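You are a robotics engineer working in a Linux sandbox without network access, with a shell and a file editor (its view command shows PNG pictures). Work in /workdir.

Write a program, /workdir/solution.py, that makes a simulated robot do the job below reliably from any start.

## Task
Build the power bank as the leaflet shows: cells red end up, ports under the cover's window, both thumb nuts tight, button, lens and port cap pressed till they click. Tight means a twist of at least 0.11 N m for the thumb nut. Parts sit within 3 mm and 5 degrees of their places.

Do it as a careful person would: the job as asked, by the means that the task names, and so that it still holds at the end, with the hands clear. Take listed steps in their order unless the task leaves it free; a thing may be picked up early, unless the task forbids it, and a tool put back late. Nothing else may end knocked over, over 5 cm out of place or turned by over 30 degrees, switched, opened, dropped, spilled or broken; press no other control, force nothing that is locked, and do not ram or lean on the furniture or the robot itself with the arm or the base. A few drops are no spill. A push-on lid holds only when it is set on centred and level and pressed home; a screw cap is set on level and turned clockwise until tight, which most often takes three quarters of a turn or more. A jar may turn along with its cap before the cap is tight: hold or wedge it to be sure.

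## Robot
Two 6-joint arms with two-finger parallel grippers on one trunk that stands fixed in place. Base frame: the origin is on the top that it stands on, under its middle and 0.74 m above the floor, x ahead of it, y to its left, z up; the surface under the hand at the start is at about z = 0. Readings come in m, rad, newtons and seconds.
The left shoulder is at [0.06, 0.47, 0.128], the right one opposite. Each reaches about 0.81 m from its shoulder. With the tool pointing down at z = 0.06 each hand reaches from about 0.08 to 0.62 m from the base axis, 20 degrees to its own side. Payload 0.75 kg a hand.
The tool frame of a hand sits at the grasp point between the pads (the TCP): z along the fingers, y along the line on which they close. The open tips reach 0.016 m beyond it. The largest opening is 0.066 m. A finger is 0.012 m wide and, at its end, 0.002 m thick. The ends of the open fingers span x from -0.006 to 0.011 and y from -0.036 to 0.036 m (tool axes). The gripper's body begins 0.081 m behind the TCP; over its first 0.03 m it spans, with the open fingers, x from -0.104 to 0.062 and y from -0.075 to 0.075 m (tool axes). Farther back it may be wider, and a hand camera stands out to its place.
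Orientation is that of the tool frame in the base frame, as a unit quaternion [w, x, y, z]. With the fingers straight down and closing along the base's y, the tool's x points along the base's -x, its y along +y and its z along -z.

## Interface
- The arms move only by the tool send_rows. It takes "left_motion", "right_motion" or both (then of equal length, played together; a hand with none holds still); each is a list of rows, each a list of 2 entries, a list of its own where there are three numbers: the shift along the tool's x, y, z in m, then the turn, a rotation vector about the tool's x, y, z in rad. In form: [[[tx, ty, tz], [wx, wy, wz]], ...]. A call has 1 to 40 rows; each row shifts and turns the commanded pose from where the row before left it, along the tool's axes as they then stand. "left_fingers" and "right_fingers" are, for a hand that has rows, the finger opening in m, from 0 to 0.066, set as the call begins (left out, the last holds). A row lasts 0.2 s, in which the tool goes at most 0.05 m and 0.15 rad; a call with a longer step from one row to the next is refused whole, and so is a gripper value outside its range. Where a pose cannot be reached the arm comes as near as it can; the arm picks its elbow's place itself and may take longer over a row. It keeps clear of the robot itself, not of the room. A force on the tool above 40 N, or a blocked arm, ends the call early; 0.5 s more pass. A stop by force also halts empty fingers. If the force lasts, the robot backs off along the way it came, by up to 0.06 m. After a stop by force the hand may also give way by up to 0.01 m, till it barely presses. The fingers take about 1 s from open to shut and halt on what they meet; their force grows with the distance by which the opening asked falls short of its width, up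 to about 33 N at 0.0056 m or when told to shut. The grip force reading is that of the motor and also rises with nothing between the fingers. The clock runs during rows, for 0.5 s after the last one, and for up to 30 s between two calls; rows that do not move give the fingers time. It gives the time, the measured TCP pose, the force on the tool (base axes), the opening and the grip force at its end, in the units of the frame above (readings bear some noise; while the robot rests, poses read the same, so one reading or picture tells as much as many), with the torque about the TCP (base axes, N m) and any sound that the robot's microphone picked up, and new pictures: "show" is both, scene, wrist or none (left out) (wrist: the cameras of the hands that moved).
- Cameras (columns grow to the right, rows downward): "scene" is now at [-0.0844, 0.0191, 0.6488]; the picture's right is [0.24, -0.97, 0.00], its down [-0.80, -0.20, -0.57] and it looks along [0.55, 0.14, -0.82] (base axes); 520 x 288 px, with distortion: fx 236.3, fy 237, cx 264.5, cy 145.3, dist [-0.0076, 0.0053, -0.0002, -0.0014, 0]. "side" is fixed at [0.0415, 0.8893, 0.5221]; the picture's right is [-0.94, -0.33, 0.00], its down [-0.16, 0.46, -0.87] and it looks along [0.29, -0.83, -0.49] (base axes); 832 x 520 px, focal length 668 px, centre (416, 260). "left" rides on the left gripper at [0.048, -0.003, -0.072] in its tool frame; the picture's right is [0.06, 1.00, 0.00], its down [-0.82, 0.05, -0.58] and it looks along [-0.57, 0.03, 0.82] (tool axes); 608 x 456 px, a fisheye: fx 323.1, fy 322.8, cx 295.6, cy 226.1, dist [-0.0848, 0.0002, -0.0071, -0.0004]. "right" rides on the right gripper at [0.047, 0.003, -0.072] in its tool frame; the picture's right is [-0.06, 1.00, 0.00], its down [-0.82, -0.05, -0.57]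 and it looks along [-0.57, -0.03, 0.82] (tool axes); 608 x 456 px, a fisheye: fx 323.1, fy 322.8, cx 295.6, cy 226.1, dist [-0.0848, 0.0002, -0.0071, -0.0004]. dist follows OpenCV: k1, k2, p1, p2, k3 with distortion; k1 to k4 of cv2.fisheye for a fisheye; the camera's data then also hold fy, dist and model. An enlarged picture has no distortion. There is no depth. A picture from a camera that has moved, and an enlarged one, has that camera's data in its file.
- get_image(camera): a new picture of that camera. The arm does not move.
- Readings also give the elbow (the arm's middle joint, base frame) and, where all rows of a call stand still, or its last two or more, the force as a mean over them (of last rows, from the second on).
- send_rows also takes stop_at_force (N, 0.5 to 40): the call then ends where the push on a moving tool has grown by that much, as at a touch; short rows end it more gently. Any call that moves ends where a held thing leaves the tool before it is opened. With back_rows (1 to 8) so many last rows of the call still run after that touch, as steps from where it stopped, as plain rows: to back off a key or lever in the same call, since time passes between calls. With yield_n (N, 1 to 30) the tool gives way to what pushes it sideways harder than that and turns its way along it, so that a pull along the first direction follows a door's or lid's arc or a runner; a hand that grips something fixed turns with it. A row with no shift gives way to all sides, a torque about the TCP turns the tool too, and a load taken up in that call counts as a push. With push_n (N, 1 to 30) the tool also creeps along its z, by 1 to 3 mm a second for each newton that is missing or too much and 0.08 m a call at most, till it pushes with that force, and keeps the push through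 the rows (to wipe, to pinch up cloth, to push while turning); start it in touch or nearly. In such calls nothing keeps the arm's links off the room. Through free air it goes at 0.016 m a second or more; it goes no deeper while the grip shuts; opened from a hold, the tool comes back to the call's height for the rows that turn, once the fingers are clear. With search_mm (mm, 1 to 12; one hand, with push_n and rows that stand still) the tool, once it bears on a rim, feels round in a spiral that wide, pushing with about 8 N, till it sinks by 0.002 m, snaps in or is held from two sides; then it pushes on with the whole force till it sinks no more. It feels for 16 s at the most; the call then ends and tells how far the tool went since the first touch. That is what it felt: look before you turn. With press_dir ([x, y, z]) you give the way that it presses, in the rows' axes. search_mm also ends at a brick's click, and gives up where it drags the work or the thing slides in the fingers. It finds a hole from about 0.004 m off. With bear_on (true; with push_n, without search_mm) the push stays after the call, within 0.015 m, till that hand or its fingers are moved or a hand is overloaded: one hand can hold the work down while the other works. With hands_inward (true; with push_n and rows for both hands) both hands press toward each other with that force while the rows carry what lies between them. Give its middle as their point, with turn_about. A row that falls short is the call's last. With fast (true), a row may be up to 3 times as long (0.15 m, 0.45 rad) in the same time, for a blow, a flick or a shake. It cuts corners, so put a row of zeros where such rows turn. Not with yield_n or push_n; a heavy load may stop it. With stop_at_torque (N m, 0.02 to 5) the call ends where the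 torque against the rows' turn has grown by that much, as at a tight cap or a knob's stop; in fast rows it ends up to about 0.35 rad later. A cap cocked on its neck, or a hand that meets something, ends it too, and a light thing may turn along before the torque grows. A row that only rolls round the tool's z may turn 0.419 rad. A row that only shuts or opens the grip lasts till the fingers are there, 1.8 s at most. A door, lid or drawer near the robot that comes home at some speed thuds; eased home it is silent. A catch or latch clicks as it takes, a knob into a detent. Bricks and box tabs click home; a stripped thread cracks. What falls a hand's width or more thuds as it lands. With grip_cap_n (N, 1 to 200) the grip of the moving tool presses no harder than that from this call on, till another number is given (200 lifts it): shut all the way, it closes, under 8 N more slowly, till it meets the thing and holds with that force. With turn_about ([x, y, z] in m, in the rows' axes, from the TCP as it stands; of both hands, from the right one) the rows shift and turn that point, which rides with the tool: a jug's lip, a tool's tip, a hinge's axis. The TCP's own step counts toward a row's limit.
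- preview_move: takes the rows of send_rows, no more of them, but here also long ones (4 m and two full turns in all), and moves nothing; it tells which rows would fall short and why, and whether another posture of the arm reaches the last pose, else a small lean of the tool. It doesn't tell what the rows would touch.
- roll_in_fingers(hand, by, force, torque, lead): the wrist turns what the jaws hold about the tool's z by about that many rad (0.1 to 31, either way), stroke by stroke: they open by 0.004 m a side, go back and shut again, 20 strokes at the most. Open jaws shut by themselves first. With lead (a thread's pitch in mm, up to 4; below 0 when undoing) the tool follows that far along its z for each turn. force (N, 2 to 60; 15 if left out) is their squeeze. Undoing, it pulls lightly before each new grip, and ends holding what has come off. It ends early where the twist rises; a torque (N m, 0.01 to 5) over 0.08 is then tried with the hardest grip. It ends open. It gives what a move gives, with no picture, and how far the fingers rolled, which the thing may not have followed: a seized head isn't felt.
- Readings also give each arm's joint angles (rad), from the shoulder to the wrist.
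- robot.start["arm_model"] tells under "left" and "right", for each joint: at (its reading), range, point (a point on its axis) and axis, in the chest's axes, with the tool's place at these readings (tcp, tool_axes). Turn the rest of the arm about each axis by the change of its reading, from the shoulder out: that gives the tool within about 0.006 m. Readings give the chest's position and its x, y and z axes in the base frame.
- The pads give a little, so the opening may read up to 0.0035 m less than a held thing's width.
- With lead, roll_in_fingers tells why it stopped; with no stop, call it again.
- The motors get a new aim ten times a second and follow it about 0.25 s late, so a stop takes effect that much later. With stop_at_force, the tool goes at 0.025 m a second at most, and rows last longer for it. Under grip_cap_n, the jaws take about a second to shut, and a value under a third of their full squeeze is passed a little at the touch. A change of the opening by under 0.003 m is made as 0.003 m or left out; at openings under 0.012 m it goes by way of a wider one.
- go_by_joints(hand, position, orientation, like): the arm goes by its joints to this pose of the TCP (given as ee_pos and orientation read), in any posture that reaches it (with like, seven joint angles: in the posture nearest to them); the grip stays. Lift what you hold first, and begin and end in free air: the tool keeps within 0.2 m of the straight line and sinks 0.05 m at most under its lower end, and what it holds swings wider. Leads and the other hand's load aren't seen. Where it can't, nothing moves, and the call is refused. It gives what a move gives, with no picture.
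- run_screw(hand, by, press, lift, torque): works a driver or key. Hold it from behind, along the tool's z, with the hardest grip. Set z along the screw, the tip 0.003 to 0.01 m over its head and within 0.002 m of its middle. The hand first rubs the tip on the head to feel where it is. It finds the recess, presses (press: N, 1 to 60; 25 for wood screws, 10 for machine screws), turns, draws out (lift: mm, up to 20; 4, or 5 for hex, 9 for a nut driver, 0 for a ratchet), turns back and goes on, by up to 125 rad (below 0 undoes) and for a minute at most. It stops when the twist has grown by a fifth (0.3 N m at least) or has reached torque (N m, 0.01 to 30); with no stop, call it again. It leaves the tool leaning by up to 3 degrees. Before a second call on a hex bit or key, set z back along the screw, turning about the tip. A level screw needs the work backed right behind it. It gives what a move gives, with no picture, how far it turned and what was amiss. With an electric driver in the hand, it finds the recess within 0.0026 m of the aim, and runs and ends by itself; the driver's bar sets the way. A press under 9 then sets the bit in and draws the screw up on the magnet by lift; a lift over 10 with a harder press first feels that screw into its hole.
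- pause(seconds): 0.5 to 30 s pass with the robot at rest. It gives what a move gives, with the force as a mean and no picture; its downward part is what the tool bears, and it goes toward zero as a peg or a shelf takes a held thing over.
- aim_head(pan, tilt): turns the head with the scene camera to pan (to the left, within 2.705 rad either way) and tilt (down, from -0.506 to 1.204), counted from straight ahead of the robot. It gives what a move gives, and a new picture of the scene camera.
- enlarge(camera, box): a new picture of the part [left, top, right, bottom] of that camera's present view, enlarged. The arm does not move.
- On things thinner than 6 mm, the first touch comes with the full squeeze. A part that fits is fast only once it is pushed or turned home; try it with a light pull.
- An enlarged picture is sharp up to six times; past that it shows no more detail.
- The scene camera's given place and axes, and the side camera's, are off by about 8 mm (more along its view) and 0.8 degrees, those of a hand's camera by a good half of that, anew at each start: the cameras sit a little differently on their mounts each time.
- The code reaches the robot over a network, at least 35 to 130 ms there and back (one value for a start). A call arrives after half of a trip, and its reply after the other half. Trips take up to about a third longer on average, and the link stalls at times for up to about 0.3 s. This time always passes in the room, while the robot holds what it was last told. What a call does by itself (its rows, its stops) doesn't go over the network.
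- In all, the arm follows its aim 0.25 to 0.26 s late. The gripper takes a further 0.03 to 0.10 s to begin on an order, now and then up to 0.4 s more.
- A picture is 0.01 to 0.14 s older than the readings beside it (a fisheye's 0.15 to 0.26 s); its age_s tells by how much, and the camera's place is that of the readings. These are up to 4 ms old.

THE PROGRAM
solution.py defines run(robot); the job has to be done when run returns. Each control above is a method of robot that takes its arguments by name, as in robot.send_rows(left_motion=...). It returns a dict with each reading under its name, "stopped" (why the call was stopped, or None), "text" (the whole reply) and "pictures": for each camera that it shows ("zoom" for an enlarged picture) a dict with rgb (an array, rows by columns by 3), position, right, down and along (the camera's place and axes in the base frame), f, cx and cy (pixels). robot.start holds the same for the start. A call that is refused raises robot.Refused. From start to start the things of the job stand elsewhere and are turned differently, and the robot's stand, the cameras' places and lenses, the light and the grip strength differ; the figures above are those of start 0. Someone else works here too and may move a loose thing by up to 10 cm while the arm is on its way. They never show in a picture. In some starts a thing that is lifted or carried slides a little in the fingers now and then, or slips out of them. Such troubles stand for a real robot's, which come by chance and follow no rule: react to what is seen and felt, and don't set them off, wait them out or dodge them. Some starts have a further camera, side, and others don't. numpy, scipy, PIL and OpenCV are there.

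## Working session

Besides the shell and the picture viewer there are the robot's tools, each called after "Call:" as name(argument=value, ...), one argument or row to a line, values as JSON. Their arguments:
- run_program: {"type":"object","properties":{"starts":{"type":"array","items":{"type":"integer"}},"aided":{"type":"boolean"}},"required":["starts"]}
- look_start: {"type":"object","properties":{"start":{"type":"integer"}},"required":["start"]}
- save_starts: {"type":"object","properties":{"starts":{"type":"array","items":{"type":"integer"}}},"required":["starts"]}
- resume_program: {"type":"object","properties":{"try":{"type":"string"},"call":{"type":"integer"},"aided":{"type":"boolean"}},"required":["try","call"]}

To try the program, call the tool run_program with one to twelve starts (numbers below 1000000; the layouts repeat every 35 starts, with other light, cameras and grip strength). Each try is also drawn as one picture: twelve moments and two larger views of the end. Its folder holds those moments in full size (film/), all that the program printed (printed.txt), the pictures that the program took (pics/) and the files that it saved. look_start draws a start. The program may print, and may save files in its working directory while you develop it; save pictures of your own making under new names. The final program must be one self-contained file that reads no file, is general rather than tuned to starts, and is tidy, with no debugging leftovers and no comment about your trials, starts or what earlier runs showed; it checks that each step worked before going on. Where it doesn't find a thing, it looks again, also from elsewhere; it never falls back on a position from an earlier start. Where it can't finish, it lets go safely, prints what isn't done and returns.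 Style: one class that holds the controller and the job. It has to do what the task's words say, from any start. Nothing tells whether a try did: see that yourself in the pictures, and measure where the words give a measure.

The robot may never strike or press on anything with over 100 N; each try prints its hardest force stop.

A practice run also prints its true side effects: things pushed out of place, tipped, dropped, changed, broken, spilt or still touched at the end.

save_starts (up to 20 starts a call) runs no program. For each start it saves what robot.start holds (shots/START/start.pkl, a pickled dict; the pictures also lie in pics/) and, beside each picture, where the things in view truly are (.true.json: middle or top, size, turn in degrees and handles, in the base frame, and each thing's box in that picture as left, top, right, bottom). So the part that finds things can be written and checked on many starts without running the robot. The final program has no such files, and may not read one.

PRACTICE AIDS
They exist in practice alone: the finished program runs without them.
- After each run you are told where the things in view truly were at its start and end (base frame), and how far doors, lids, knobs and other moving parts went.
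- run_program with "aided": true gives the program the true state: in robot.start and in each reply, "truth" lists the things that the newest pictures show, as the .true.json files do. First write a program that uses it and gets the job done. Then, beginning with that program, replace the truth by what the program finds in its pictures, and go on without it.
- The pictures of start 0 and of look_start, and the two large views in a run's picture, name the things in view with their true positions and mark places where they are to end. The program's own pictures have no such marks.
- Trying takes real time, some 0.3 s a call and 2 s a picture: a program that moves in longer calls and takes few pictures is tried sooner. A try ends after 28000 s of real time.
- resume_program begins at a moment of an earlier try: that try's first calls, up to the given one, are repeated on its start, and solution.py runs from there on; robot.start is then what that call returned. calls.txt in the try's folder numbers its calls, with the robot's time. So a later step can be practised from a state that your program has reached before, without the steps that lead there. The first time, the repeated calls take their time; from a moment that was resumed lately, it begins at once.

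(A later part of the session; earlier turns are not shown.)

```bash
cd /workdir && ls && wc -l src/*.py && ls runs | tail -20
```

```text
dev
pics
runs
shots
solution.py
src
start0
tmp
  444 src/a_geom.py
  303 src/b_kit.py
  313 src/c_ctl.py
   71 src/d_find.py
  121 src/e_plan.py
  378 src/f_hand.py
 1630 total
033_start0
034_start0
035_start0
036_start0
037_start37
037_start38
037_start39
037_start40
037_start41
037_start43
038_start40
039_start44
039_start46
039_start47
039_start48
039_start52
039_start53
039_start54
039_start55
040_start0
```

```bash
cd /workdir && cat src/a_geom.py src/b_kit.py
```

```text
"""Builds the power bank of the leaflet with two soft arms and their hand cameras.

All places are in the frame of the kit's mat (z up, the long sides along y). The
head camera finds the mat roughly; each hand camera then calibrates its own arm
against the mat. Every part is found by its colour and measured by fitting its
edges, once where it lies and once more in the hand.
"""
from itertools import zip_longest
from types import SimpleNamespace

import cv2
import numpy as np
from scipy.spatial import KDTree
from scipy.spatial.transform import Rotation

MM = 0.001
DEG = np.pi / 180

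# ---------------------------------------------------------------- frames


def frame(place=(0, 0, 0), turn=(0, 0, 0)):
    """A rigid transform from a place and a rotation vector."""
    pose = np.eye(4)
    pose[:3, :3] = cv2.Rodrigues(np.array(turn, float))[0]
    pose[:3, 3] = place
    return pose


def shifted(pose, x=0.0, y=0.0, z=0.0):
    return frame((x, y, z)) @ pose


def inverse(pose):
    out = np.eye(4)
    out[:3, :3] = pose[:3, :3].T
    out[:3, 3] = -out[:3, :3] @ pose[:3, 3]
    return out


def turn_of(pose):
    return Rotation.from_matrix(pose[:3, :3]).as_rotvec()


def yaw_of(pose):
    return np.arctan2(pose[1, 0] - pose[0, 1], pose[0, 0] + pose[1, 1])


def tilt_of(pose):
    return np.arccos(np.clip(pose[2, 2], -1, 1))


def gap(start, end):
    """The shift and the turn from one pose to another, in the axes they are given in."""
    return np.r_[end[:3, 3] - start[:3, 3], turn_of(end[:3, :3] @ start[:3, :3].T)]


def step(start, end):
    """The same in the axes of the first pose."""
    return gap(np.eye(4), inverse(start) @ end)


def between(start, end, part):
    shift, turn = np.split(gap(start, end) * part, 2)
    pose = frame(turn=turn) @ start
    pose[:3, 3] = start[:3, 3] + shift
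    return pose


def carried(pose, points):
    return np.asarray(points) @ pose[:3, :3].T + pose[:3, 3]


def slopes(function, values):
    """The pose that a function gives and its derivative by each of the values."""
    pose = function(values)
    columns = [gap(pose, function(values + 1e-6 * unit)) for unit in np.eye(len(values))]
    return pose, np.array(columns).T / 1e-6


def tool_pose(place, yaw, lean=0.0, tip=0.0):
    """Fingers down. At yaw 0 the camera is on the -x side; a lean lowers it."""
    return frame(place, (0, 0, yaw)) @ frame(turn=(0, np.pi - lean, 0)) @ frame(turn=(tip, 0, 0))


# ---------------------------------------------------------------- the arms

SHOULDER = np.array([0.06, 0.47, 0.1268])
UPPER_ARM = (0.05955, 0.0, 0.3)
FOREARM, HAND = 0.3, 0.1985
JOINT_LOW = np.array([-2.9, -1.7, 0.25, -2.0, 0.25, -2.95])
JOINT_HIGH = np.array([2.9, 1.15, 3.0, 2.0, 2.15, 2.95])
OPEN = 0.066
PAD = np.array([0.0025, 0.0, 0.011])      # where the fingers touch what they hold, in the tool frame
FINGER_CORNERS = np.array([(x, y, z) for z, xs, ys in ((16.5, (-4.5, 9.5), (0, 2.8)), (-28, (-24, 25), (2.5, 22)),
                                                       (-50, (-29, 30), (3.5, 27))) for x in xs for y in ys]) * MM
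HAND_CORNERS = np.array([(x, y, z) for xs, ys, z in (((0.03, 0.064), 0.02, -0.068), ((-0.104, 0.062), 0.075, -0.081))
                         for x in xs for y in (ys, -ys)])


def forward(side, q):
    pose = frame(SHOULDER * (1, side, 1), (0, 0, -side * q[0])) @ frame(turn=(0, q[1], 0))
    pose = pose @ frame(UPPER_ARM, (0, q[2], 0)) @ frame((0, 0, FOREARM), (0, 0, -side * q[3]))
    return pose @ frame(turn=(0, q[4], 0)) @ frame((0, 0, HAND), (0, 0, -side * q[5]))


def joints_for(side, pose):
    wrist = pose[:3, 3] - HAND * pose[:3, 2] - SHOULDER * (1, side, 1)
    upper, kink = np.linalg.norm(UPPER_ARM), np.arctan2(UPPER_ARM[0], UPPER_ARM[2])
    bend = np.arccos(np.clip((wrist @ wrist - upper ** 2 - FOREARM ** 2) / (2 * upper * FOREARM), -1, 1))
    heading = np.arctan2(wrist[1], wrist[0])
    shoulder = (np.arctan2(np.hypot(wrist[0], wrist[1]), wrist[2]) - kink
                - np.arctan2(FOREARM * np.sin(bend), upper + FOREARM * np.cos(bend)))
    forearm = frame(turn=(0, 0, heading)) @ frame(turn=(0, shoulder + bend + kink, 0))
    rest = forearm[:3, :3].T @ pose[:3, :3]
    return np.array([-side * heading, shoulder, bend + kink, -side * np.arctan2(rest[1, 2], rest[0, 2]),
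                     np.arccos(np.clip(rest[2, 2], -1, 1)), -side * np.arctan2(rest[2, 1], -rest[2, 0])])


def friction_lag(side, q, way):
    """How far each joint stays behind its aim after moving the given way (-1, 0 or 1)."""
    radius = np.linalg.norm((forward(side, q)[:3, 3] - SHOULDER * (1, side, 1))[:2])
    width = np.array([0.003, 0.003 + 0.038 * radius, 0.008, 0.0025, 0.004, 0.0035])
    return way * width - (0, 0.052 * radius, 0.007, 0, 0, 0)


def finger_points(opening):
    """The corners of the two fingers, in the tool frame."""
    corners = FINGER_CORNERS + (0, opening / 2, 0)
    return corners, corners * (1, -1, 1)


def hand_distance(points, narrowest, widest):
    """How far points in the tool frame are from the hand, as its fingers go between two openings."""
    x, y, back = points[:, 0], np.abs(points[:, 1]), 0.0165 - points[:, 2]
    fingers = np.max([-back, 0.92 * (np.abs(x - PAD[0]) - 0.007 - np.minimum(0.42 * back, 0.023)),
                      narrowest / 2 - y, 0.92 * (y - widest / 2 - 0.0028 - 0.43 * back)], axis=0)
    camera = np.max([0.0845 - back, np.abs(x - 0.047) - 0.017, y - 0.02], axis=0)
    body = np.max([0.0975 - back, np.abs(x + 0.021) - 0.083, y - 0.075], axis=0)
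    return np.min([fingers, camera, body], axis=0)


# ---------------------------------------------------------------- cameras


def make_view(picture, pose, hidden=()):
    """A picture with its lens and pose. Hidden holds corner sets, in the camera's frame, of what blocks it."""
    model = picture.get("model")
    view = SimpleNamespace(
        pose=pose, any_step=0.0, model=model, dist=picture.get("dist"), rgb=np.asarray(picture["rgb"], np.uint8),
        focal=np.array([picture["f"], picture.get("fy", picture["f"])]),
        centre=np.array([picture["cx"], picture["cy"]], float))
    view.smooth = cv2.GaussianBlur(view.rgb.astype(np.float32), (0, 0), 0.7)
    view.clear = np.zeros(view.rgb.shape[:2], np.uint8)
    view.clear[3:-3, 3:-3] = 1
    if model == "fisheye":
        rows, columns = np.indices(view.clear.shape)
        view.clear[np.hypot(columns - view.centre[0], rows - view.centre[1]) > 0.92 * view.focal[0]] = 0
    for corners in hidden:
        hide(view, corners)
    return view


def hide(view, corners):
    """Masks out what lies behind the hull of these points of the camera's frame."""
    corners = corners[corners[:, 2] > 0.01]
    if len(corners) > 2:
        order = cv2.convexHull((corners[:, :2] / corners[:, 2:]).astype(np.float32), returnPoints=False)[:, 0]
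        border = np.linspace(corners[order], corners[np.roll(order, -1)], 8, endpoint=False, axis=1).reshape(-1, 3)
        cv2.fillPoly(view.clear, [np.clip(pixels(view, border, np.eye(4)), -9999, 9999).astype(np.int32)], 0)


def conceal(views, points):
    for view in views:
        hide(view, carried(inverse(view.pose), points))


def given_pose(picture):
    pose = frame(picture["position"])
    axes = np.array([picture["right"], picture["down"], picture["along"]]).T
    pose[:3, :3] = Rotation.from_matrix(axes).as_matrix()
    return pose


def pixels(view, points, pose=None):
    """Where points appear in a view."""
    local = carried(inverse(view.pose if pose is None else pose), points)
    if view.model == "fisheye":
        off_axis = np.maximum(np.hypot(local[..., 0], local[..., 1]), 1e-9)
        angle = np.minimum(np.arctan2(off_axis, local[..., 2]), 1.3)
        flat = local[..., :2] * (angle * np.polyval([*view.dist[::-1], 1], angle ** 2) / off_axis)[..., None]
    else:
        flat = local[..., :2] / np.maximum(local[..., 2:], 1e-3)
        if view.model == "radial":
            flat = flat * np.polyval([*view.dist[1::-1], 1], np.minimum((flat ** 2).sum(-1, keepdims=True), 4))
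    return flat * view.focal + view.centre


def sample(image, spots, blend=cv2.INTER_LINEAR):
    grid = spots.reshape(len(spots), -1, 2).astype(np.float32)
    return cv2.remap(image, grid, None, blend).reshape(spots.shape[:-1] + image.shape[2:])


def in_sight(view, spots):
    return sample(view.clear, spots, cv2.INTER_NEAREST) > 0


# ---------------------------------------------------------------- edges
# An edge sample is a row of twelve: its place, its direction, the way to the inside,
# and the colour by which the inside exceeds the outside.

BRIGHT = np.array([0.33, 0.33, 0.33])
REDDER = np.array([1.0, 0.0, 0.0])
WARM = np.array([0.7, 0.0, -0.7])
RED = np.array([0.7, -0.7, 0.0])
GREEN = np.array([0.0, 0.7, -0.7])
BLACK = np.array([0.0, -0.5, -0.8])
UP = np.array([0.0, 0.0, 1.0])


def edge_rows(places, directions, inward, colour):
    return np.hstack([np.broadcast_to(column, np.shape(places)) for column in (places, directions, inward, colour)])


def circle(radius, count=24, centre=(0, 0)):
    """A plan outline: points and their outward normals."""
    angles = (np.arange(count) + 0.5) * 2 * np.pi / count
    outward = np.c_[np.cos(angles), np.sin(angles), np.zeros(count)]
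    return radius * outward + (*centre, 0), outward


def rectangle(half_x, half_y, spacing=3 * MM, centre=(0, 0), corner=1 * MM):
    points, normals = [], []
    for outward, reach, half in (((1, 0), half_x, half_y), ((0, 1), half_y, half_x),
                                 ((-1, 0), half_x, half_y), ((0, -1), half_y, half_x)):
        for along in np.linspace(corner - half, half - corner, max(2, int(2 * half / spacing))):
            points.append((outward[0] * reach - outward[1] * along, outward[1] * reach + outward[0] * along, 0))
            normals.append((*outward, 0))
    return np.array(points) + (*centre, 0), np.array(normals, float)


def rim(outline, height, colour):
    points, outward = outline
    return edge_rows(points + height * UP, np.cross(UP, outward), -outward, colour)


def silhouette(outline, bottom, top, colour, eye, fillet=0.0):
    """The upper and lower border of an upright prism with rounded edges, as the eye sees it."""
    points, outward = outline
    out, borders = ((eye - points) * outward).sum(1), []
    for height, way in ((top, 1), (bottom, -1)):
        over = way * (eye[2] - height)
        slant = np.arctan2(np.abs(out), abs(over))[:, None]
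        edges = rim(outline, height, colour)
        edges[:, :3] += fillet * ((np.cos(slant) - 1) * outward + way * (np.sin(slant) - 1) * UP)
        edges[:, 6:9] -= way * UP
        borders.append(edges[(out > 0) != (over > 0)])
    return np.vstack(borders)


def flanks(radius, bottom, top, colour, eye, count=12, centre=(0, 0)):
    """The two sides of an upright cylinder, as the eye sees them."""
    toward = eye[:2] - centre
    distance = np.linalg.norm(toward)
    if distance < 1.5 * radius:
        return np.zeros((0, 12))
    angles = np.arctan2(toward[1], toward[0]) + np.arccos(radius / distance) * np.repeat((1, -1), count)
    outward = np.c_[np.cos(angles), np.sin(angles), 0 * angles]
    heights = np.tile(np.linspace(bottom, top, count), 2)[:, None]
    return edge_rows(radius * outward + (*centre, 0) + heights * UP, UP, -outward, colour)


def cylinder(radius, bottom, top, colour, eye, fillet=0.0, centre=(0, 0)):
    count = int(np.clip((top - bottom) / (1.5 * MM), 3, 20))
    return np.vstack([silhouette(circle(radius, 32, centre), bottom, top, colour, eye, fillet),
                      flanks(radius, bottom + MM, top - MM, colour, eye, count, centre)])


def block(half_x, half_y, bottom, top, colour, eye, rounding=0.2 * MM):
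    """The outline of an upright block with rounded corners, as the eye sees it."""
    edges = [silhouette(rectangle(half_x, half_y, corner=rounding + MM), bottom, top, colour, eye)]
    for corner in ((1, 1), (1, -1), (-1, 1), (-1, -1)):
        sides = flanks(rounding, bottom + MM, top - MM, colour, eye, int((top - bottom) / (3 * MM)),
                       (np.array([half_x, half_y]) - rounding) * corner)
        edges.append(sides[np.all(sides[:, 6:8] * corner < 0, axis=1)])
    return np.vstack(edges)


def clear_of(edges, eye, radius, bottom, top):
    """The samples that the eye sees neither before nor behind an upright cylinder."""
    sight = (eye - edges[:, :3]) / np.linalg.norm(eye - edges[:, :3], axis=1, keepdims=True)
    line = edges[:, None, :3] + np.linspace(-0.02, 0.02, 41)[:, None] * sight[:, None]
    return edges[~np.any((np.hypot(line[..., 0], line[..., 1]) < radius) & (line[..., 2] > bottom) & (line[..., 2] < top), axis=1)]


def past(edges, eye, half_x, half_y, height):
    """The samples that the eye sees neither before nor behind a level rectangle."""
    crossings = edges[:, :2] + (eye[:2] - edges[:, :2]) * (height - edges[:, 2:3]) / (eye[2] - edges[:, 2:3])
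    return edges[np.any(np.abs(crossings) > (half_x, half_y), axis=1)]


def placed(pose, edges):
    turn = pose[:3, :3].T
    return np.hstack([carried(pose, edges[:, :3]), edges[:, 3:6] @ turn, edges[:, 6:9] @ turn, edges[:, 9:]])


def edges_in(view, model, pose):
    """The model's samples that the view shows, with their pixels and their inward normals there."""
    camera = inverse(pose) @ view.pose
    edges = model(camera[:3, 3])
    spots = pixels(view, edges[:, :3], camera)
    seen = in_sight(view, spots) & ((edges[:, :3] - camera[:3, 3]) @ camera[:3, 2] > 0.02)
    edges, spots = edges[seen], spots[seen]
    along = pixels(view, edges[:, :3] + 1e-4 * edges[:, 3:6], camera) - spots
    inward = pixels(view, edges[:, :3] + 1e-4 * edges[:, 6:9], camera) - spots
    normals = along[:, ::-1] * (1, -1) / (np.linalg.norm(along, axis=1, keepdims=True) + 1e-12)
    return edges, spots, normals * np.sign((normals * inward).sum(1, keepdims=True))


def nearest_steps(view, edges, spots, normals, reach):
    """For each sample, how far along its normal the picture has its colour step, and whether it has one."""
    offsets = np.arange(-np.ceil(reach) - 1.5, np.ceil(reach) + 1.6, 0.5)
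    lines = spots[:, None] + offsets[:, None] * normals[:, None]
    profile = sample(view.smooth, lines)
    change, offsets = profile[:, 4:] - profile[:, :-4], offsets[2:-2]
    rise = np.maximum((change * edges[:, None, 9:]).sum(2), view.any_step * np.linalg.norm(change, axis=2))
    weighted = np.sqrt(np.maximum(rise, 0)) * np.exp(-0.3 * (offsets / reach) ** 2)
    peak = (rise[:, 1:-1] >= rise[:, :-2]) & (rise[:, 1:-1] >= rise[:, 2:])
    best = np.argmax(weighted[:, 1:-1] * peak, axis=1) + 1
    each = np.arange(len(edges))
    before, top, after = rise[each, best - 1], rise[each, best], rise[each, best + 1]
    found = peak[each, best - 1] & (top > 5)
    return offsets[best] + 0.25 * (before - after) / np.minimum(before - 2 * top + after, -1e-6), found


def edge_misses(views, model, pose, pixel_reach, reach):
    """For the samples that have an edge within reach: how each moves with the pose, its miss and
< truncated lines 338-481 >
...) for x in (-0.0106, 0.0106)]
                     + [rim(circle(2.45 * MM, 10, rod), 4 * MM, -REDDER) for rod in RODS])


def spacer_edges(eye):
    ends = [bore(2.23 * MM, (5.8 + 4.8 * end) * MM, eye, end) for end in (1, -1)]
    return np.vstack([cylinder(6 * MM, 0, 11.6 * MM, REDDER, eye, 0.3 * MM), *ends])


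def board_edges(eye):
    chips = (((14.1, -7.2), (5.4, 5.4), 5.6), ((0.2, -12.3), (3.9, 3.9), 7.2), ((-13.7, -23.3), (4.05, 5.05), 2.6))
    return np.vstack([silhouette(rectangle(*np.multiply(half, MM), 1.3 * MM, np.multiply(centre, MM)),
                                 1.6 * MM, top * MM, BLACK, eye) for centre, half, top in chips]
                     + [rim(rectangle(7.1 * MM, 2.7 * MM, 1.3 * MM, (0, y)), 11.5 * MM, REDDER) for y in (0.0261, 0.0101)]
                     + [rim(circle(2.45 * MM, 12, rod), 1.6 * MM, -BRIGHT) for rod in RODS])


def case_edges(eye):
    return np.vstack([block(29 * MM, 61 * MM, 0, 92 * MM, WARM, eye, 3 * MM),
                      rim(rectangle(27 * MM, 59 * MM, corner=3 * MM), 92 * MM, -REDDER)])


def cover_edges(eye):
    return np.vstack([silhouette(rectangle(29 * MM, 61 * MM, corner=2 * MM), 0, 5 * MM, BLACK, eye, 1.2 * MM),
                      cylinder(3.05 * MM, 5.2 * MM, 10.5 * MM, BRIGHT, eye, 0.2 * MM, BUTTON_POST),
                      cylinder(4.5 * MM, 5.2 * MM, 10.5 * MM, BRIGHT, eye, 0.2 * MM, LENS_POST)])


def nut_edges(eye):
    return np.vstack([clear_of(cylinder(8.9 * MM, 3 * MM, 13 * MM, WARM, eye, 0.3 * MM), eye, 5.5 * MM, 0, 3 * MM),
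                      clear_of(cylinder(5.5 * MM, 0, 3 * MM, WARM, eye, 0.2 * MM), eye, 9 * MM, 3 * MM, 13 * MM),
                      bore(2.28 * MM, 13 * MM, eye, 1), bore(2.28 * MM, 0, eye, -1)])


def cap_edges(eye):
    rib, grey = rectangle(5.9 * MM, 11.7 * MM, 2 * MM, corner=2 * MM), np.array([1.0, 0.0, -0.4])
    flange = silhouette(rectangle(11.5 * MM, 17.9 * MM, 1.5 * MM), 4.1 * MM, 6.2 * MM, grey, eye, 0.6 * MM)
    foot = rim(rib, 6.2 * MM, -BRIGHT)
    return np.vstack([past(flange, eye, 6.4 * MM, 12.2 * MM, 15.8 * MM),
                      past(silhouette(rib, 6 * MM, 15.8 * MM, grey, eye, 1 * MM), eye, 12 * MM, 18.4 * MM, 6.2 * MM),
                      foot[((foot[:, :3] - eye) * foot[:, 6:9]).sum(1) > 0.3 * eye[2]]])


def button_edges(eye):
    return np.vstack([cylinder(6.5 * MM, 0, 12 * MM, RED, eye, 1 * MM), bore(3.2 * MM, 0, eye, -1)])


def lens_edges(eye):
    return np.vstack([cylinder(8 * MM, 0, 12 * MM, WARM, eye, 1 * MM), bore(4.7 * MM, 0, eye, -1)])


def rod_edges(eye, rods=RODS):
    """The threaded ends of the rods, with their round tips, in the base's frame."""
    edges, angles = [], np.linspace(0.05, 0.95, 12)[:, None] * np.pi
    for rod in rods:
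        middle = np.array([*rod, ROD_TOP - BASE[2] - 2 * MM])
        sight = (middle - eye) / np.linalg.norm(middle - eye)
        across = np.cross(sight, UP) / np.hypot(*sight[:2])
        outward = np.cos(angles) * across + np.sin(angles) * np.cross(across, sight)
        edges += [edge_rows(middle + 2 * MM * outward, np.cross(sight, outward), -outward, BRIGHT),
                  flanks(2 * MM, middle[2] - 9 * MM, middle[2], BRIGHT, eye, 6, rod)]
    return np.vstack(edges)


def mat_edges(eye):
    """What lies fixed on the mat before the work begins: its border, the base's contacts and rods, the plate."""
    middle, half = (MAT_LOW + MAT_HIGH) / 2, (MAT_HIGH - MAT_LOW) / 2
    border = silhouette(rectangle(*half, 8 * MM, middle, 15 * MM), 0, MAT_TOP, -GREEN, eye, 2 * MM)
    border[border[:, 6] > 0.5, 9:] = (-0.4, -0.5, 0.9)
    dots = np.vstack([rim(circle(5.1 * MM, 12, hole), 0, BRIGHT) for hole in HOLES])
    base = [dots[np.abs(dots[:, 7]) < 0.8]] + [flanks(2 * MM, 0.03, 0.1, WARM, eye - BASE, 16, rod) for rod in RODS]
    return np.vstack([border, placed(frame(BASE), np.vstack(base)),
                      placed(frame(RESTS["plate"]), plate_edges(eye - RESTS["plate"]))])


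def skin(outline, bottom, top, spacing=4 * MM):
    """Points on the sides of an upright prism."""
    return np.vstack([outline[0] + height * UP for height in np.linspace(bottom, top, int((top - bottom) / spacing) + 2)])


def grip(width, height, angle, along=0.0, pad=PAD, yaw=-90):
    """The hand's pose on a part, closing along the part's x and leaning from its z by an angle, and what speaks against it."""
    return SimpleNamespace(pose=tool_pose((0, along, height), yaw * DEG, angle * DEG) @ frame(-np.array(pad)), width=width,
                           cost=0.03 * abs(along) + 0.2 * (pad[2] - PAD[2]) + 0.3 * abs(pad[0] - PAD[0]))


def kind(name, edges, size, height, width=None, squeeze=33, turns=None, hue=None, slack=0):
    """A kind of part. Size is a diameter and a height, or three lengths, in mm. The fingers take it at height and
    span width there. Turns is how many times round it looks the same, hue its shares of red, green and blue,
    and slack how far from its middle it may be held."""
    size, round_part = np.array(size) * MM, len(size) == 2
    outline = circle(size[0] / 2, 20) if round_part else rectangle(*size[:2] / 2, corner=0)
    flips = [frame((0, 0, size[-1]), (0, np.pi, 0))] * (edges is spacer_edges)
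    turns, width = turns or (24 if round_part else 2), width * MM if width else size[0]
    return SimpleNamespace(
        name=name, edges=edges, round=round_part, height=size[-1], half=size[[0, -2]] / 2, hue=hue,
        width=width, squeeze=squeeze, skin=skin(outline, 0, size[-1]),
        alike=[flip @ frame(turn=(0, 0, 2 * np.pi * turn / turns)) for flip in [np.eye(4)] + flips for turn in range(turns)],
        grips=[grip(width, (height + (height > 5) * abs(lean) / 16) * MM, lean, along * MM, yaw=yaw)
               for along in sorted({0, slack, -slack}) for lean in LEANS for yaw in (-90, 90)[:1 + (turns == 1)]]
        + [grip(width, height * MM, 0, pad=PAD + (aside, 0, 0)) for aside in (-2.5 * MM, 2.5 * MM) if round_part])


CAGE = kind("cage", cage_edges, (46, 88, 40), 32, slack=21)
CELL = kind("cell", cell_edges, (18, 65), 59)
PLATE = kind("plate", plate_edges, (44, 114, 4), 2)
SPACER = kind("spacer", spacer_edges, (12, 11.6), 7.5, hue=(33, 33, 33))
BOARD = kind("board", board_edges, (44, 114, 1.6), 0.8, turns=1)
CASE = kind("case", case_edges, (58, 122, 92), 82, squeeze=15, slack=25)
COVER = kind("cover", cover_edges, (58, 122, 5), 2.5, turns=1)
NUT = kind("thumb nut", nut_edges, (18, 13), 9, hue=(46, 38, 15))
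CAP = kind("port cap", cap_edges, (23, 36, 16), 13, width=12, hue=(29, 32, 38))
BUTTON = kind("button", button_edges, (13, 12), 7.5, hue=(60, 20, 20))
LENS = kind("lens", lens_edges, (16, 12), 7.5, hue=(42, 39, 18))
NUT.skin = np.vstack([skin(circle(5.5 * MM, 20), 0, 0)[:20], skin(circle(9 * MM, 20), 3 * MM, NUT.height)])
CAP.grips += [grip(24 * MM, (13 + abs(lean) / 16) * MM, lean, yaw=0) for lean in LEANS]      # along its rib, to get it out of a tight place
SCREWING = grip(NUT.width, 10.5 * MM, 0, pad=PAD * UP)                    # the nut on the axis of the wrist


def resting(kind, yaw, tilt=0, lift=0.0):
    """A part's pose with its middle over the origin and its lowest point at the lift. Angles are in degrees."""
    pose = frame(turn=(0, 0, yaw * DEG)) @ frame(turn=(tilt * DEG, 0, 0)) @ frame(-kind.height / 2 * UP)
    return shifted(pose, z=lift - carried(pose, kind.skin)[:, 2].min())


def standing(kind, lifts=(0.0,)):
    return [resting(kind, yaw, 0, lift) for lift in lifts for yaw in range(0, 360 // len(kind.alike), 15 if kind.round else 4)]


def toppled(kind, tilt=90, spacing=30):
    return [resting(kind, yaw, tilt) for yaw in range(0, 360, spacing)]


def middle_of(kind, pose):
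    return carried(pose, kind.height / 2 * UP)


def turning_grips(kind, angles):
    """Grips across a round part that does not stand, some with the very ends of the fingers."""
    waist, reaches = (0.046, (0.011, 0.0135)) if kind is CELL else (0.008 if kind is NUT else kind.height / 2, (0.011, 0.014, 0.0165))
    return [grip(kind.width, waist, way * angle, pad=(PAD[0], 0, reach)) for angle in angles for way in (1, -1) for reach in reaches]


# What is sought, from large to small: a kind, the ways it may rest, its hue, and whether it takes a close look.
SOUGHT = ([(kind, standing(kind), None, False) for kind in (CASE, CAGE)]
          + [(kind, standing(kind, (0.012, 0.0)), None, False) for kind in (COVER, PLATE, BOARD)]
          + [(CELL, standing(CELL), None, False), (CELL, toppled(CELL, 90, 6)[:30], (23, 47, 29), True),
             (CAP, standing(CAP)[::2], CAP.hue, True)]
          + [(kind, standing(kind) + toppled(kind), kind.hue, True) for kind in (BUTTON, LENS, NUT, SPACER)])

# What stands on the mat for good: the rods, the base in its nest, the sockets, rests and pins, and the mat's edge.
# Beside it: the phones and their cables.
FIXTURES = np.vstack(
    [skin(circle(2 * MM, 6, BASE[:2] + rod), BASE[2], ROD_TOP) for rod in RODS]
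    + [skin(rectangle(0.04, 0.072, centre=BASE[:2]), MAT_TOP, 0.02)]
    + [skin(circle(0.012, 20, socket), MAT_TOP, 0.024, 0.01) for socket in SOCKETS]
    + [skin(rectangle(0.013, 0.003, centre=(x, y + end)), MAT_TOP, z) for x, y, z in RESTS.values() for end in (-0.034, 0.034)]
    + [skin(circle(2 * MM, 6, pin), MAT_TOP, 0.017) for pin in PINS]
    + [rectangle(*(MAT_HIGH - MAT_LOW) / 2 - inset, 2 * MM, (MAT_HIGH + MAT_LOW) / 2)[0] + (MAT_TOP - drop) * UP
       for inset, drop in ((0, 2 * MM), (2 * MM, 0))]
    + [skin(rectangle(0.09, 0.04, 0.006, (0.52, -0.206)), 0.004, 0.026, 0.008),
       skin(rectangle(0.095, 0.04, 0.005, (0.295, -0.213)), 0.003, 0.005)])
LETTERING = skin(rectangle(0.006, 0.08, centre=(0.22, 0.17)), MAT_TOP, MAT_TOP)
ARM_FOOT = np.vstack([skin(circle(0.1, 90), 0.004, 0.02, 0.01), skin(circle(0.06, 50), 0.02, 0.15, 0.01)])


def floor_under(points):
    return MAT_TOP * np.all((points[..., :2] > MAT_LOW) & (points[..., :2] < MAT_HIGH), axis=-1)


def before_leaflet(points):
    """How far points are in front of the leaflet, which leans back behind the mat."""
    return 0.88 * (0.495 - points[:, 0]) + 0.47 * points[:, 2]


def settled(kind, pose):
    """The pose, put level and down on the floor where it is nearly so."""
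    tilt, level = tilt_of(pose) / DEG, 90 * round(tilt_of(pose) / DEG / 90)
    if abs(tilt - level) < 7:
        tilt = level
    elif not kind.round:
        return pose
    rest = resting(kind, (np.arctan2(pose[0, 2], -pose[1, 2]) if kind.round else yaw_of(pose)) / DEG, tilt)
    place = np.subtract(*(carried(each, 0.8 * kind.height * UP) for each in (pose, rest)))
    place[2] = next((floor for floor in (0, MAT_TOP) if abs(place[2] - floor) < 2.5 * MM), place[2])
    return shifted(rest, *place)


def stage(kind, place, height, entry, guide=None, drop=0, crowd=0):
    """A step of the leaflet. Heights are in mm over the base plate: that of the part's underside at the end, and
    where it first meets its guide. Guide gives the edges, in the base's frame, that show past the held part.
    A part with a drop is let go that much above its seat, where the fingers have no room. Crowd is how far
    its neighbours rise above the entry."""
    return SimpleNamespace(kind=kind, seat=frame((*place, height * MM)), entry=(entry - height) * MM, guide=guide,
                           drop=drop * MM, crowd=crowd * MM)


def hole_guide(hole):
    return lambda eye: rim(circle(9.4 * MM, 40, hole), 40 * MM, -BRIGHT)


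def rod_guide(rod):
    return lambda eye: rod_edges(eye, [rod])


def cover_guide(eye):
    return placed(frame(92 * MM * UP), cover_edges(eye - 92 * MM * UP))


STAGES = ([stage(CAGE, (0, 0), 0, 5)]
          + [stage(CELL, hole, 0, 40, hole_guide(hole), drop=12, crowd=25) for hole in HOLES]
          + [stage(PLATE, (0, 0), 65, 107.5)]
          + [stage(SPACER, rod, 69, 107.5, rod_guide(rod)) for rod in RODS]
          + [stage(BOARD, (0, 0), 80.6, 107.5), stage(CASE, (0, 0), 0, 82.5), stage(COVER, (0, 0), 92, 107.5, drop=7.5)]
          + [stage(NUT, rod, 97, 107.5, rod_guide(rod), drop=5) for rod in RODS]
          + [stage(BUTTON, BUTTON_POST, 97, 103, cover_guide), stage(LENS, LENS_POST, 97, 103, cover_guide, crowd=7),
             stage(CAP, WINDOW, 93, 97, cover_guide, crowd=13)])
SNAPPING = (BUTTON, LENS, CAP)


# ---------------------------------------------------------------- telling the parts


def same_place(part, kind, pose, tolerance):
    return np.linalg.norm((middle_of(part.kind, part.pose) - middle_of(kind, pose))[:2]) < tolerance


def loose_part(kind, found):
    """The part that a fit shows, if the fit is good."""
    return SimpleNamespace(kind=kind, pose=settled(kind, found.pose), sure=True) if found.share > 0.52 else None


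def likeness(views, kind, pose, hue):
    """How well the colour of a part's upper side agrees with a hue, from 0 to 1."""
    points = carried(pose, kind.skin)
    points = points[points[:, 2] > points[:, 2].max() - 2 * MM]
    colour = np.median(mosaic(views, 0.35 * points.mean(0) + 0.65 * points[None])[0][0], axis=0)
    return np.exp(-np.sum((100 * colour / (colour.sum() + 1) - hue) ** 2) / 150)


def candidates(views, kind, rests, hue, floor, count):
    """The likeliest poses for so many parts of a kind, with a few to spare."""
    if not count:
        return []
    rated = [(score * (likeness(views, kind, pose, hue) if hue else 1), pose)
             for score, pose in matches(views, kind.edges, rests, floor, 30 if hue else count + 2)]
    return [pose for score, pose in sorted(rated, key=lambda entry: -entry[0])[:count + 3] if score > (0.35 if hue else 0.25)]


def identify(views, kind, pose, note):
    """Tries the ways in which a part, or one of a like colour, may rest at about this pose, and gives the best."""
    guesses, middle = [], middle_of(kind, pose)
    floors = {float(floor_under(middle + 0.008 * side)) for side in np.r_[np.eye(3), -np.eye(3)]}
    for each in (NUT, LENS) if kind is NUT or kind is LENS else (kind,):
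        if each is CELL:
            rests = [resting(each, np.arctan2(pose[0, 2], -pose[1, 2]) / DEG + turn, 90) for turn in (0, 180)] + standing(each)
        elif each.round:
            rests = standing(each) + toppled(each) + [resting(each, 0, 180)] + toppled(each, 43, 45) * (each is NUT)
        else:
            rests = [resting(each, yaw_of(pose) / DEG + turn) for turn in (-8, 0, 8)]
        for rest in rests:
            for floor in floors:
                for start in scan(views[0], each.edges, [shifted(rest, *middle[:2], floor)], 6 * MM, 1):
                    guesses.append((each, fit(views, each.edges, start, (0.003, 0.003, 0.0015, 0.06, 0.06, 0.2), 1.5 * MM)))
    guesses.sort(key=lambda guess: -guess[1].lead)
    note("identify", kind.name, middle * 1000, ["%s t%.0f y%.0f z%.0f %.2f %d" % (k.name[:4], tilt_of(f.pose) / DEG, np.arctan2(f.pose[0, 2], -f.pose[1, 2]) / DEG, 1000 * middle_of(k, f.pose)[2], f.share, f.lead) for k, f in guesses[:5]])
    return loose_part(*guesses[0]) if guesses else None
```

```bash
cd /workdir && sed -n 335,444p src/a_geom.py; sed -n 1,40p src/b_kit.py
```

```text
def edge_misses(views, model, pose, pixel_reach, reach):
    """For the samples that have an edge within reach: how each moves with the pose, its miss and
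    the reach, in pixels. Also gives the number of samples in sight."""
    found_rows, total = [np.zeros((0, 8))], 0
    for view in views:
        edges, spots, normals = edges_in(view, model, pose)
        if len(edges):
            camera = inverse(pose) @ view.pose
            width = pixel_reach + reach * view.focal[0] / np.median(np.linalg.norm(edges[:, :3] - camera[:3, 3], axis=1))
            miss, found = nearest_steps(view, edges, spots, normals, width)
            moved = pixels(view, edges[:, None, :3] + 1e-5 * np.eye(3), camera) - spots[:, None]
            slope = (moved * normals[:, None]).sum(2) / 1e-5
            found_rows.append(np.c_[slope, np.cross(edges[:, :3], slope), miss, np.full(len(miss), width)][found])
            total += len(edges)
    rows = np.vstack(found_rows)
    return rows[:, :6], rows[:, 6], rows[:, 7], total


def fit(views, model, pose, spread, reach):
    """Fits a model's pose to the views, from a pose that is off by about spread (six, in the mat's axes).

    Reach is how far off the edges may be at first. Gives the pose, the information that the pictures
    hold about it, the share of the model's samples that have an edge, and their lead over the others.
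    """
    axes = np.kron(np.eye(2), pose[:3, :3])
    first, prior = pose, axes.T @ np.diag(np.asarray(spread, float) ** -2) @ axes
    for narrowing in (1, 0.7, 0.45, 0.3, 0.15, 0.05, 0):
        rows, misses, widths, _ = edge_misses(views, model, pose, 1.5, 0.15 * MM + narrowing * reach)
        change, so_far = np.zeros(6), step(first, pose)
        for _ in range(4):
            weights = 1 / (1 + (4 * (misses - rows @ change) / widths) ** 2) / (0.3 * widths) ** 2
            information = rows.T @ (rows * weights[:, None])
            change = np.linalg.solve(information + prior, rows.T @ (weights * misses) - prior @ so_far)
        pose = pose @ frame(change[:3], change[3:])
    _, misses, widths, total = edge_misses(views, model, pose, 1.0, 0.5 * MM)
    hits = (np.abs(misses) < 0.6 * widths).sum()
    return SimpleNamespace(pose=pose, information=information, share=hits / max(total, 12), lead=2 * hits - total, count=total)


def scan(view, model, poses, reach, count=4):
    """Slides each pose over the table by up to reach and gives the poses whose edges match best."""
    distance = np.linalg.norm(poses[0][:3, 3] - view.pose[:3, 3])
    pitch = max(1.5 * distance / view.focal[0], reach / 18)
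    blur = pitch * view.focal[0] / distance
    image = cv2.GaussianBlur(view.smooth, (0, 0), 0.7 * blur)
    axis = np.arange(-np.ceil(reach / pitch), np.ceil(reach / pitch) + 1) * pitch
    shifts = np.array([(x, y, 0) for x in axis for y in axis])
    ranked = []
    for pose in poses:
        edges, _, normals = edges_in(view, model, pose)
        thin = slice(None, None, 1 + len(edges) // 250)
        edges, normals = placed(pose, edges[thin]), normals[thin]
        if len(edges) < 6:
            continue
        spots = pixels(view, edges[:, None, :3] + shifts)
        across = 1.2 * blur * normals[:, None]
        rise = ((sample(image, spots + across) - sample(image, spots - across)) * edges[:, None, 9:]).sum(2)
        score = (np.tanh(rise / 25) * in_sight(view, spots)).mean(0).reshape(len(axis), -1).astype(np.float32)
        for index in np.flatnonzero(score == cv2.dilate(score, np.ones((5, 5)))):
            ranked.append((score.flat[index], shifted(pose, *shifts[index])))
    return [pose for _, pose in sorted(ranked, key=lambda entry: -entry[0])[:count]]


def grid(low, high, grain, height=0.0):
    xs, ys = np.meshgrid(np.arange(low[0], high[0], grain), np.arange(low[1], high[1], grain), indexing="ij")
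    return np.dstack([xs, ys, np.full_like(xs, height)])


def mosaic(views, places):
    """The colours of places, mostly from the nearest and steepest views, and which of the places are in sight."""
    total, weights = 0.0, 0.0
    for view in views:
        spots, ray = pixels(view, places), view.pose[:3, 3] - places
        weight = in_sight(view, spots) * (ray @ view.pose[:3, 2] < 0) * (ray[..., 2] / (ray ** 2).sum(2)) ** 3
        total, weights = total + weight[..., None] * sample(view.smooth, spots), weights + weight
    return total / (weights[..., None] + 1e-9), weights > 0


def matches(views, model, rests, floor, count):
    """Tries a model, in each of its resting poses, all over the floor (a grid of places) and gives
    the best matches of its outline, as seen from above, with the mosaic at the outline's height."""
    grain, margin, size = floor[1, 0, 0] - floor[0, 0, 0], 50, floor.shape[:2]
    gradients, rises = {}, {}
    best, chosen = np.zeros(size, np.float32), np.zeros(size, int)
    for index, rest in enumerate(rests):
        edges = placed(rest, model(carried(inverse(rest), UP)))
        edges = edges[np.abs(edges[:, 5]) < 0.7]
        edges = edges[::1 + len(edges) // 130]
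        level = round(np.median(edges[:, 2]) / (4 * MM))
        if level not in gradients:
            colours, shown = mosaic(views, floor + 4 * MM * level * UP)
            inside = cv2.erode(shown.astype(np.uint8), np.ones((3, 3)))[..., None]
            gradients[level] = [slope * inside for slope in np.gradient(colours, axis=(0, 1))]
        score = np.zeros(size, np.float32)
        normals = np.cross(edges[:, 3:6], UP)
        normals *= np.sign((normals * edges[:, 6:9]).sum(1, keepdims=True))
        headings = np.round(np.arctan2(normals[:, 1], normals[:, 0]) / (np.pi / 8)) % 16 * np.pi / 8
        for (i, j), heading, colour in zip(np.round(edges[:, :2] / grain).astype(int) + margin, headings, edges[:, 9:]):
            key = level, heading, tuple(colour)
            if key not in rises:
                rise = (np.cos(heading) * gradients[level][0] + np.sin(heading) * gradients[level][1]) @ colour
                rises[key] = np.pad(np.tanh(rise / 12).astype(np.float32), margin)
            score += rises[key][i:i + size[0], j:j + size[1]]
        score /= len(edges)
        chosen[score > best] = index
        best = np.maximum(best, score)
    peaks = np.argwhere((best == cv2.dilate(best, np.ones((9, 9)))) & (best > 0.1))
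    peaks = peaks[np.argsort(-best[tuple(peaks.T)])[:count]]
    return [(best[i, j], shifted(rests[chosen[i, j]], *floor[i, j])) for i, j in peaks]

# ---------------------------------------------------------------- the kit
# A part's frame lies in the middle of its underside, with z up and y along its length.

MAT_LOW, MAT_HIGH, MAT_TOP = np.array([0.208, -0.140]), np.array([0.478, 0.480]), 0.008
BASE = np.array([0.308, 0.170, 0.016])            # the middle of the base plate's top
RODS = ((0, 0.052), (0, -0.052))                  # from the middle of any part of the stack
ROD_TOP = 0.1235
HOLES = [(x * 0.0106, y * 0.0106) for x in (1, -1) for y in (-3, -1, 1, 3)]
WINDOW, BUTTON_POST, LENS_POST = (0, 0.018), (0, -0.012), (0, -0.030)
RESTS = {"plate": (0.251, 0.010, 0.020), "board": (0.331, 0.010, 0.020), "cover": (0.418, 0.010, 0.020)}
SOCKETS = [(x, y) for x in (0.248, 0.300) for y in (0.29, 0.34, 0.39, 0.44)]
PINS = [(x, -0.092) for x in (0.243, 0.288, 0.333, 0.378)]
LEANS = (0, 8, -8, 16, -16, 24, -24)              # of the hand on a part, in degrees


def bore(radius, height, eye, end):
    """The mouth of a bore in a part's top (end 1) or underside (end -1), if the eye sees it well."""
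    steep = end * (eye[2] - height) > 0.35 * np.hypot(*eye[:2])
    return rim(circle(radius, 16), height, -BRIGHT)[:16 * steep]


def cage_edges(eye):
    return np.vstack([block(23 * MM, 44 * MM, 0, 40 * MM, REDDER, eye)]
                     + [rim(circle(9.4 * MM, 14, hole), 40 * MM, -BRIGHT) for hole in HOLES])


def cell_edges(eye):
    edges = [cylinder(9 * MM, 0, 64.2 * MM, GREEN, eye, 1 * MM)]
    if eye[2] > 70 * MM:
        edges += [rim(circle(7 * MM), 64.2 * MM, RED), silhouette(circle(3.6 * MM, 16), 64.2 * MM, 65 * MM, -RED, eye)]
    return np.vstack(edges)


def plate_edges(eye):
    return np.vstack([silhouette(rectangle(22 * MM, 57 * MM), 0, 4 * MM, WARM, eye)]
                     + [rim(rectangle(4.1 * MM, 38.15 * MM, centre=(x, 0)), 4 * MM, -WARM) for x in (-0.0106, 0.0106)]
                     + [rim(circle(2.45 * MM, 10, rod), 4 * MM, -REDDER) for rod in RODS])
```

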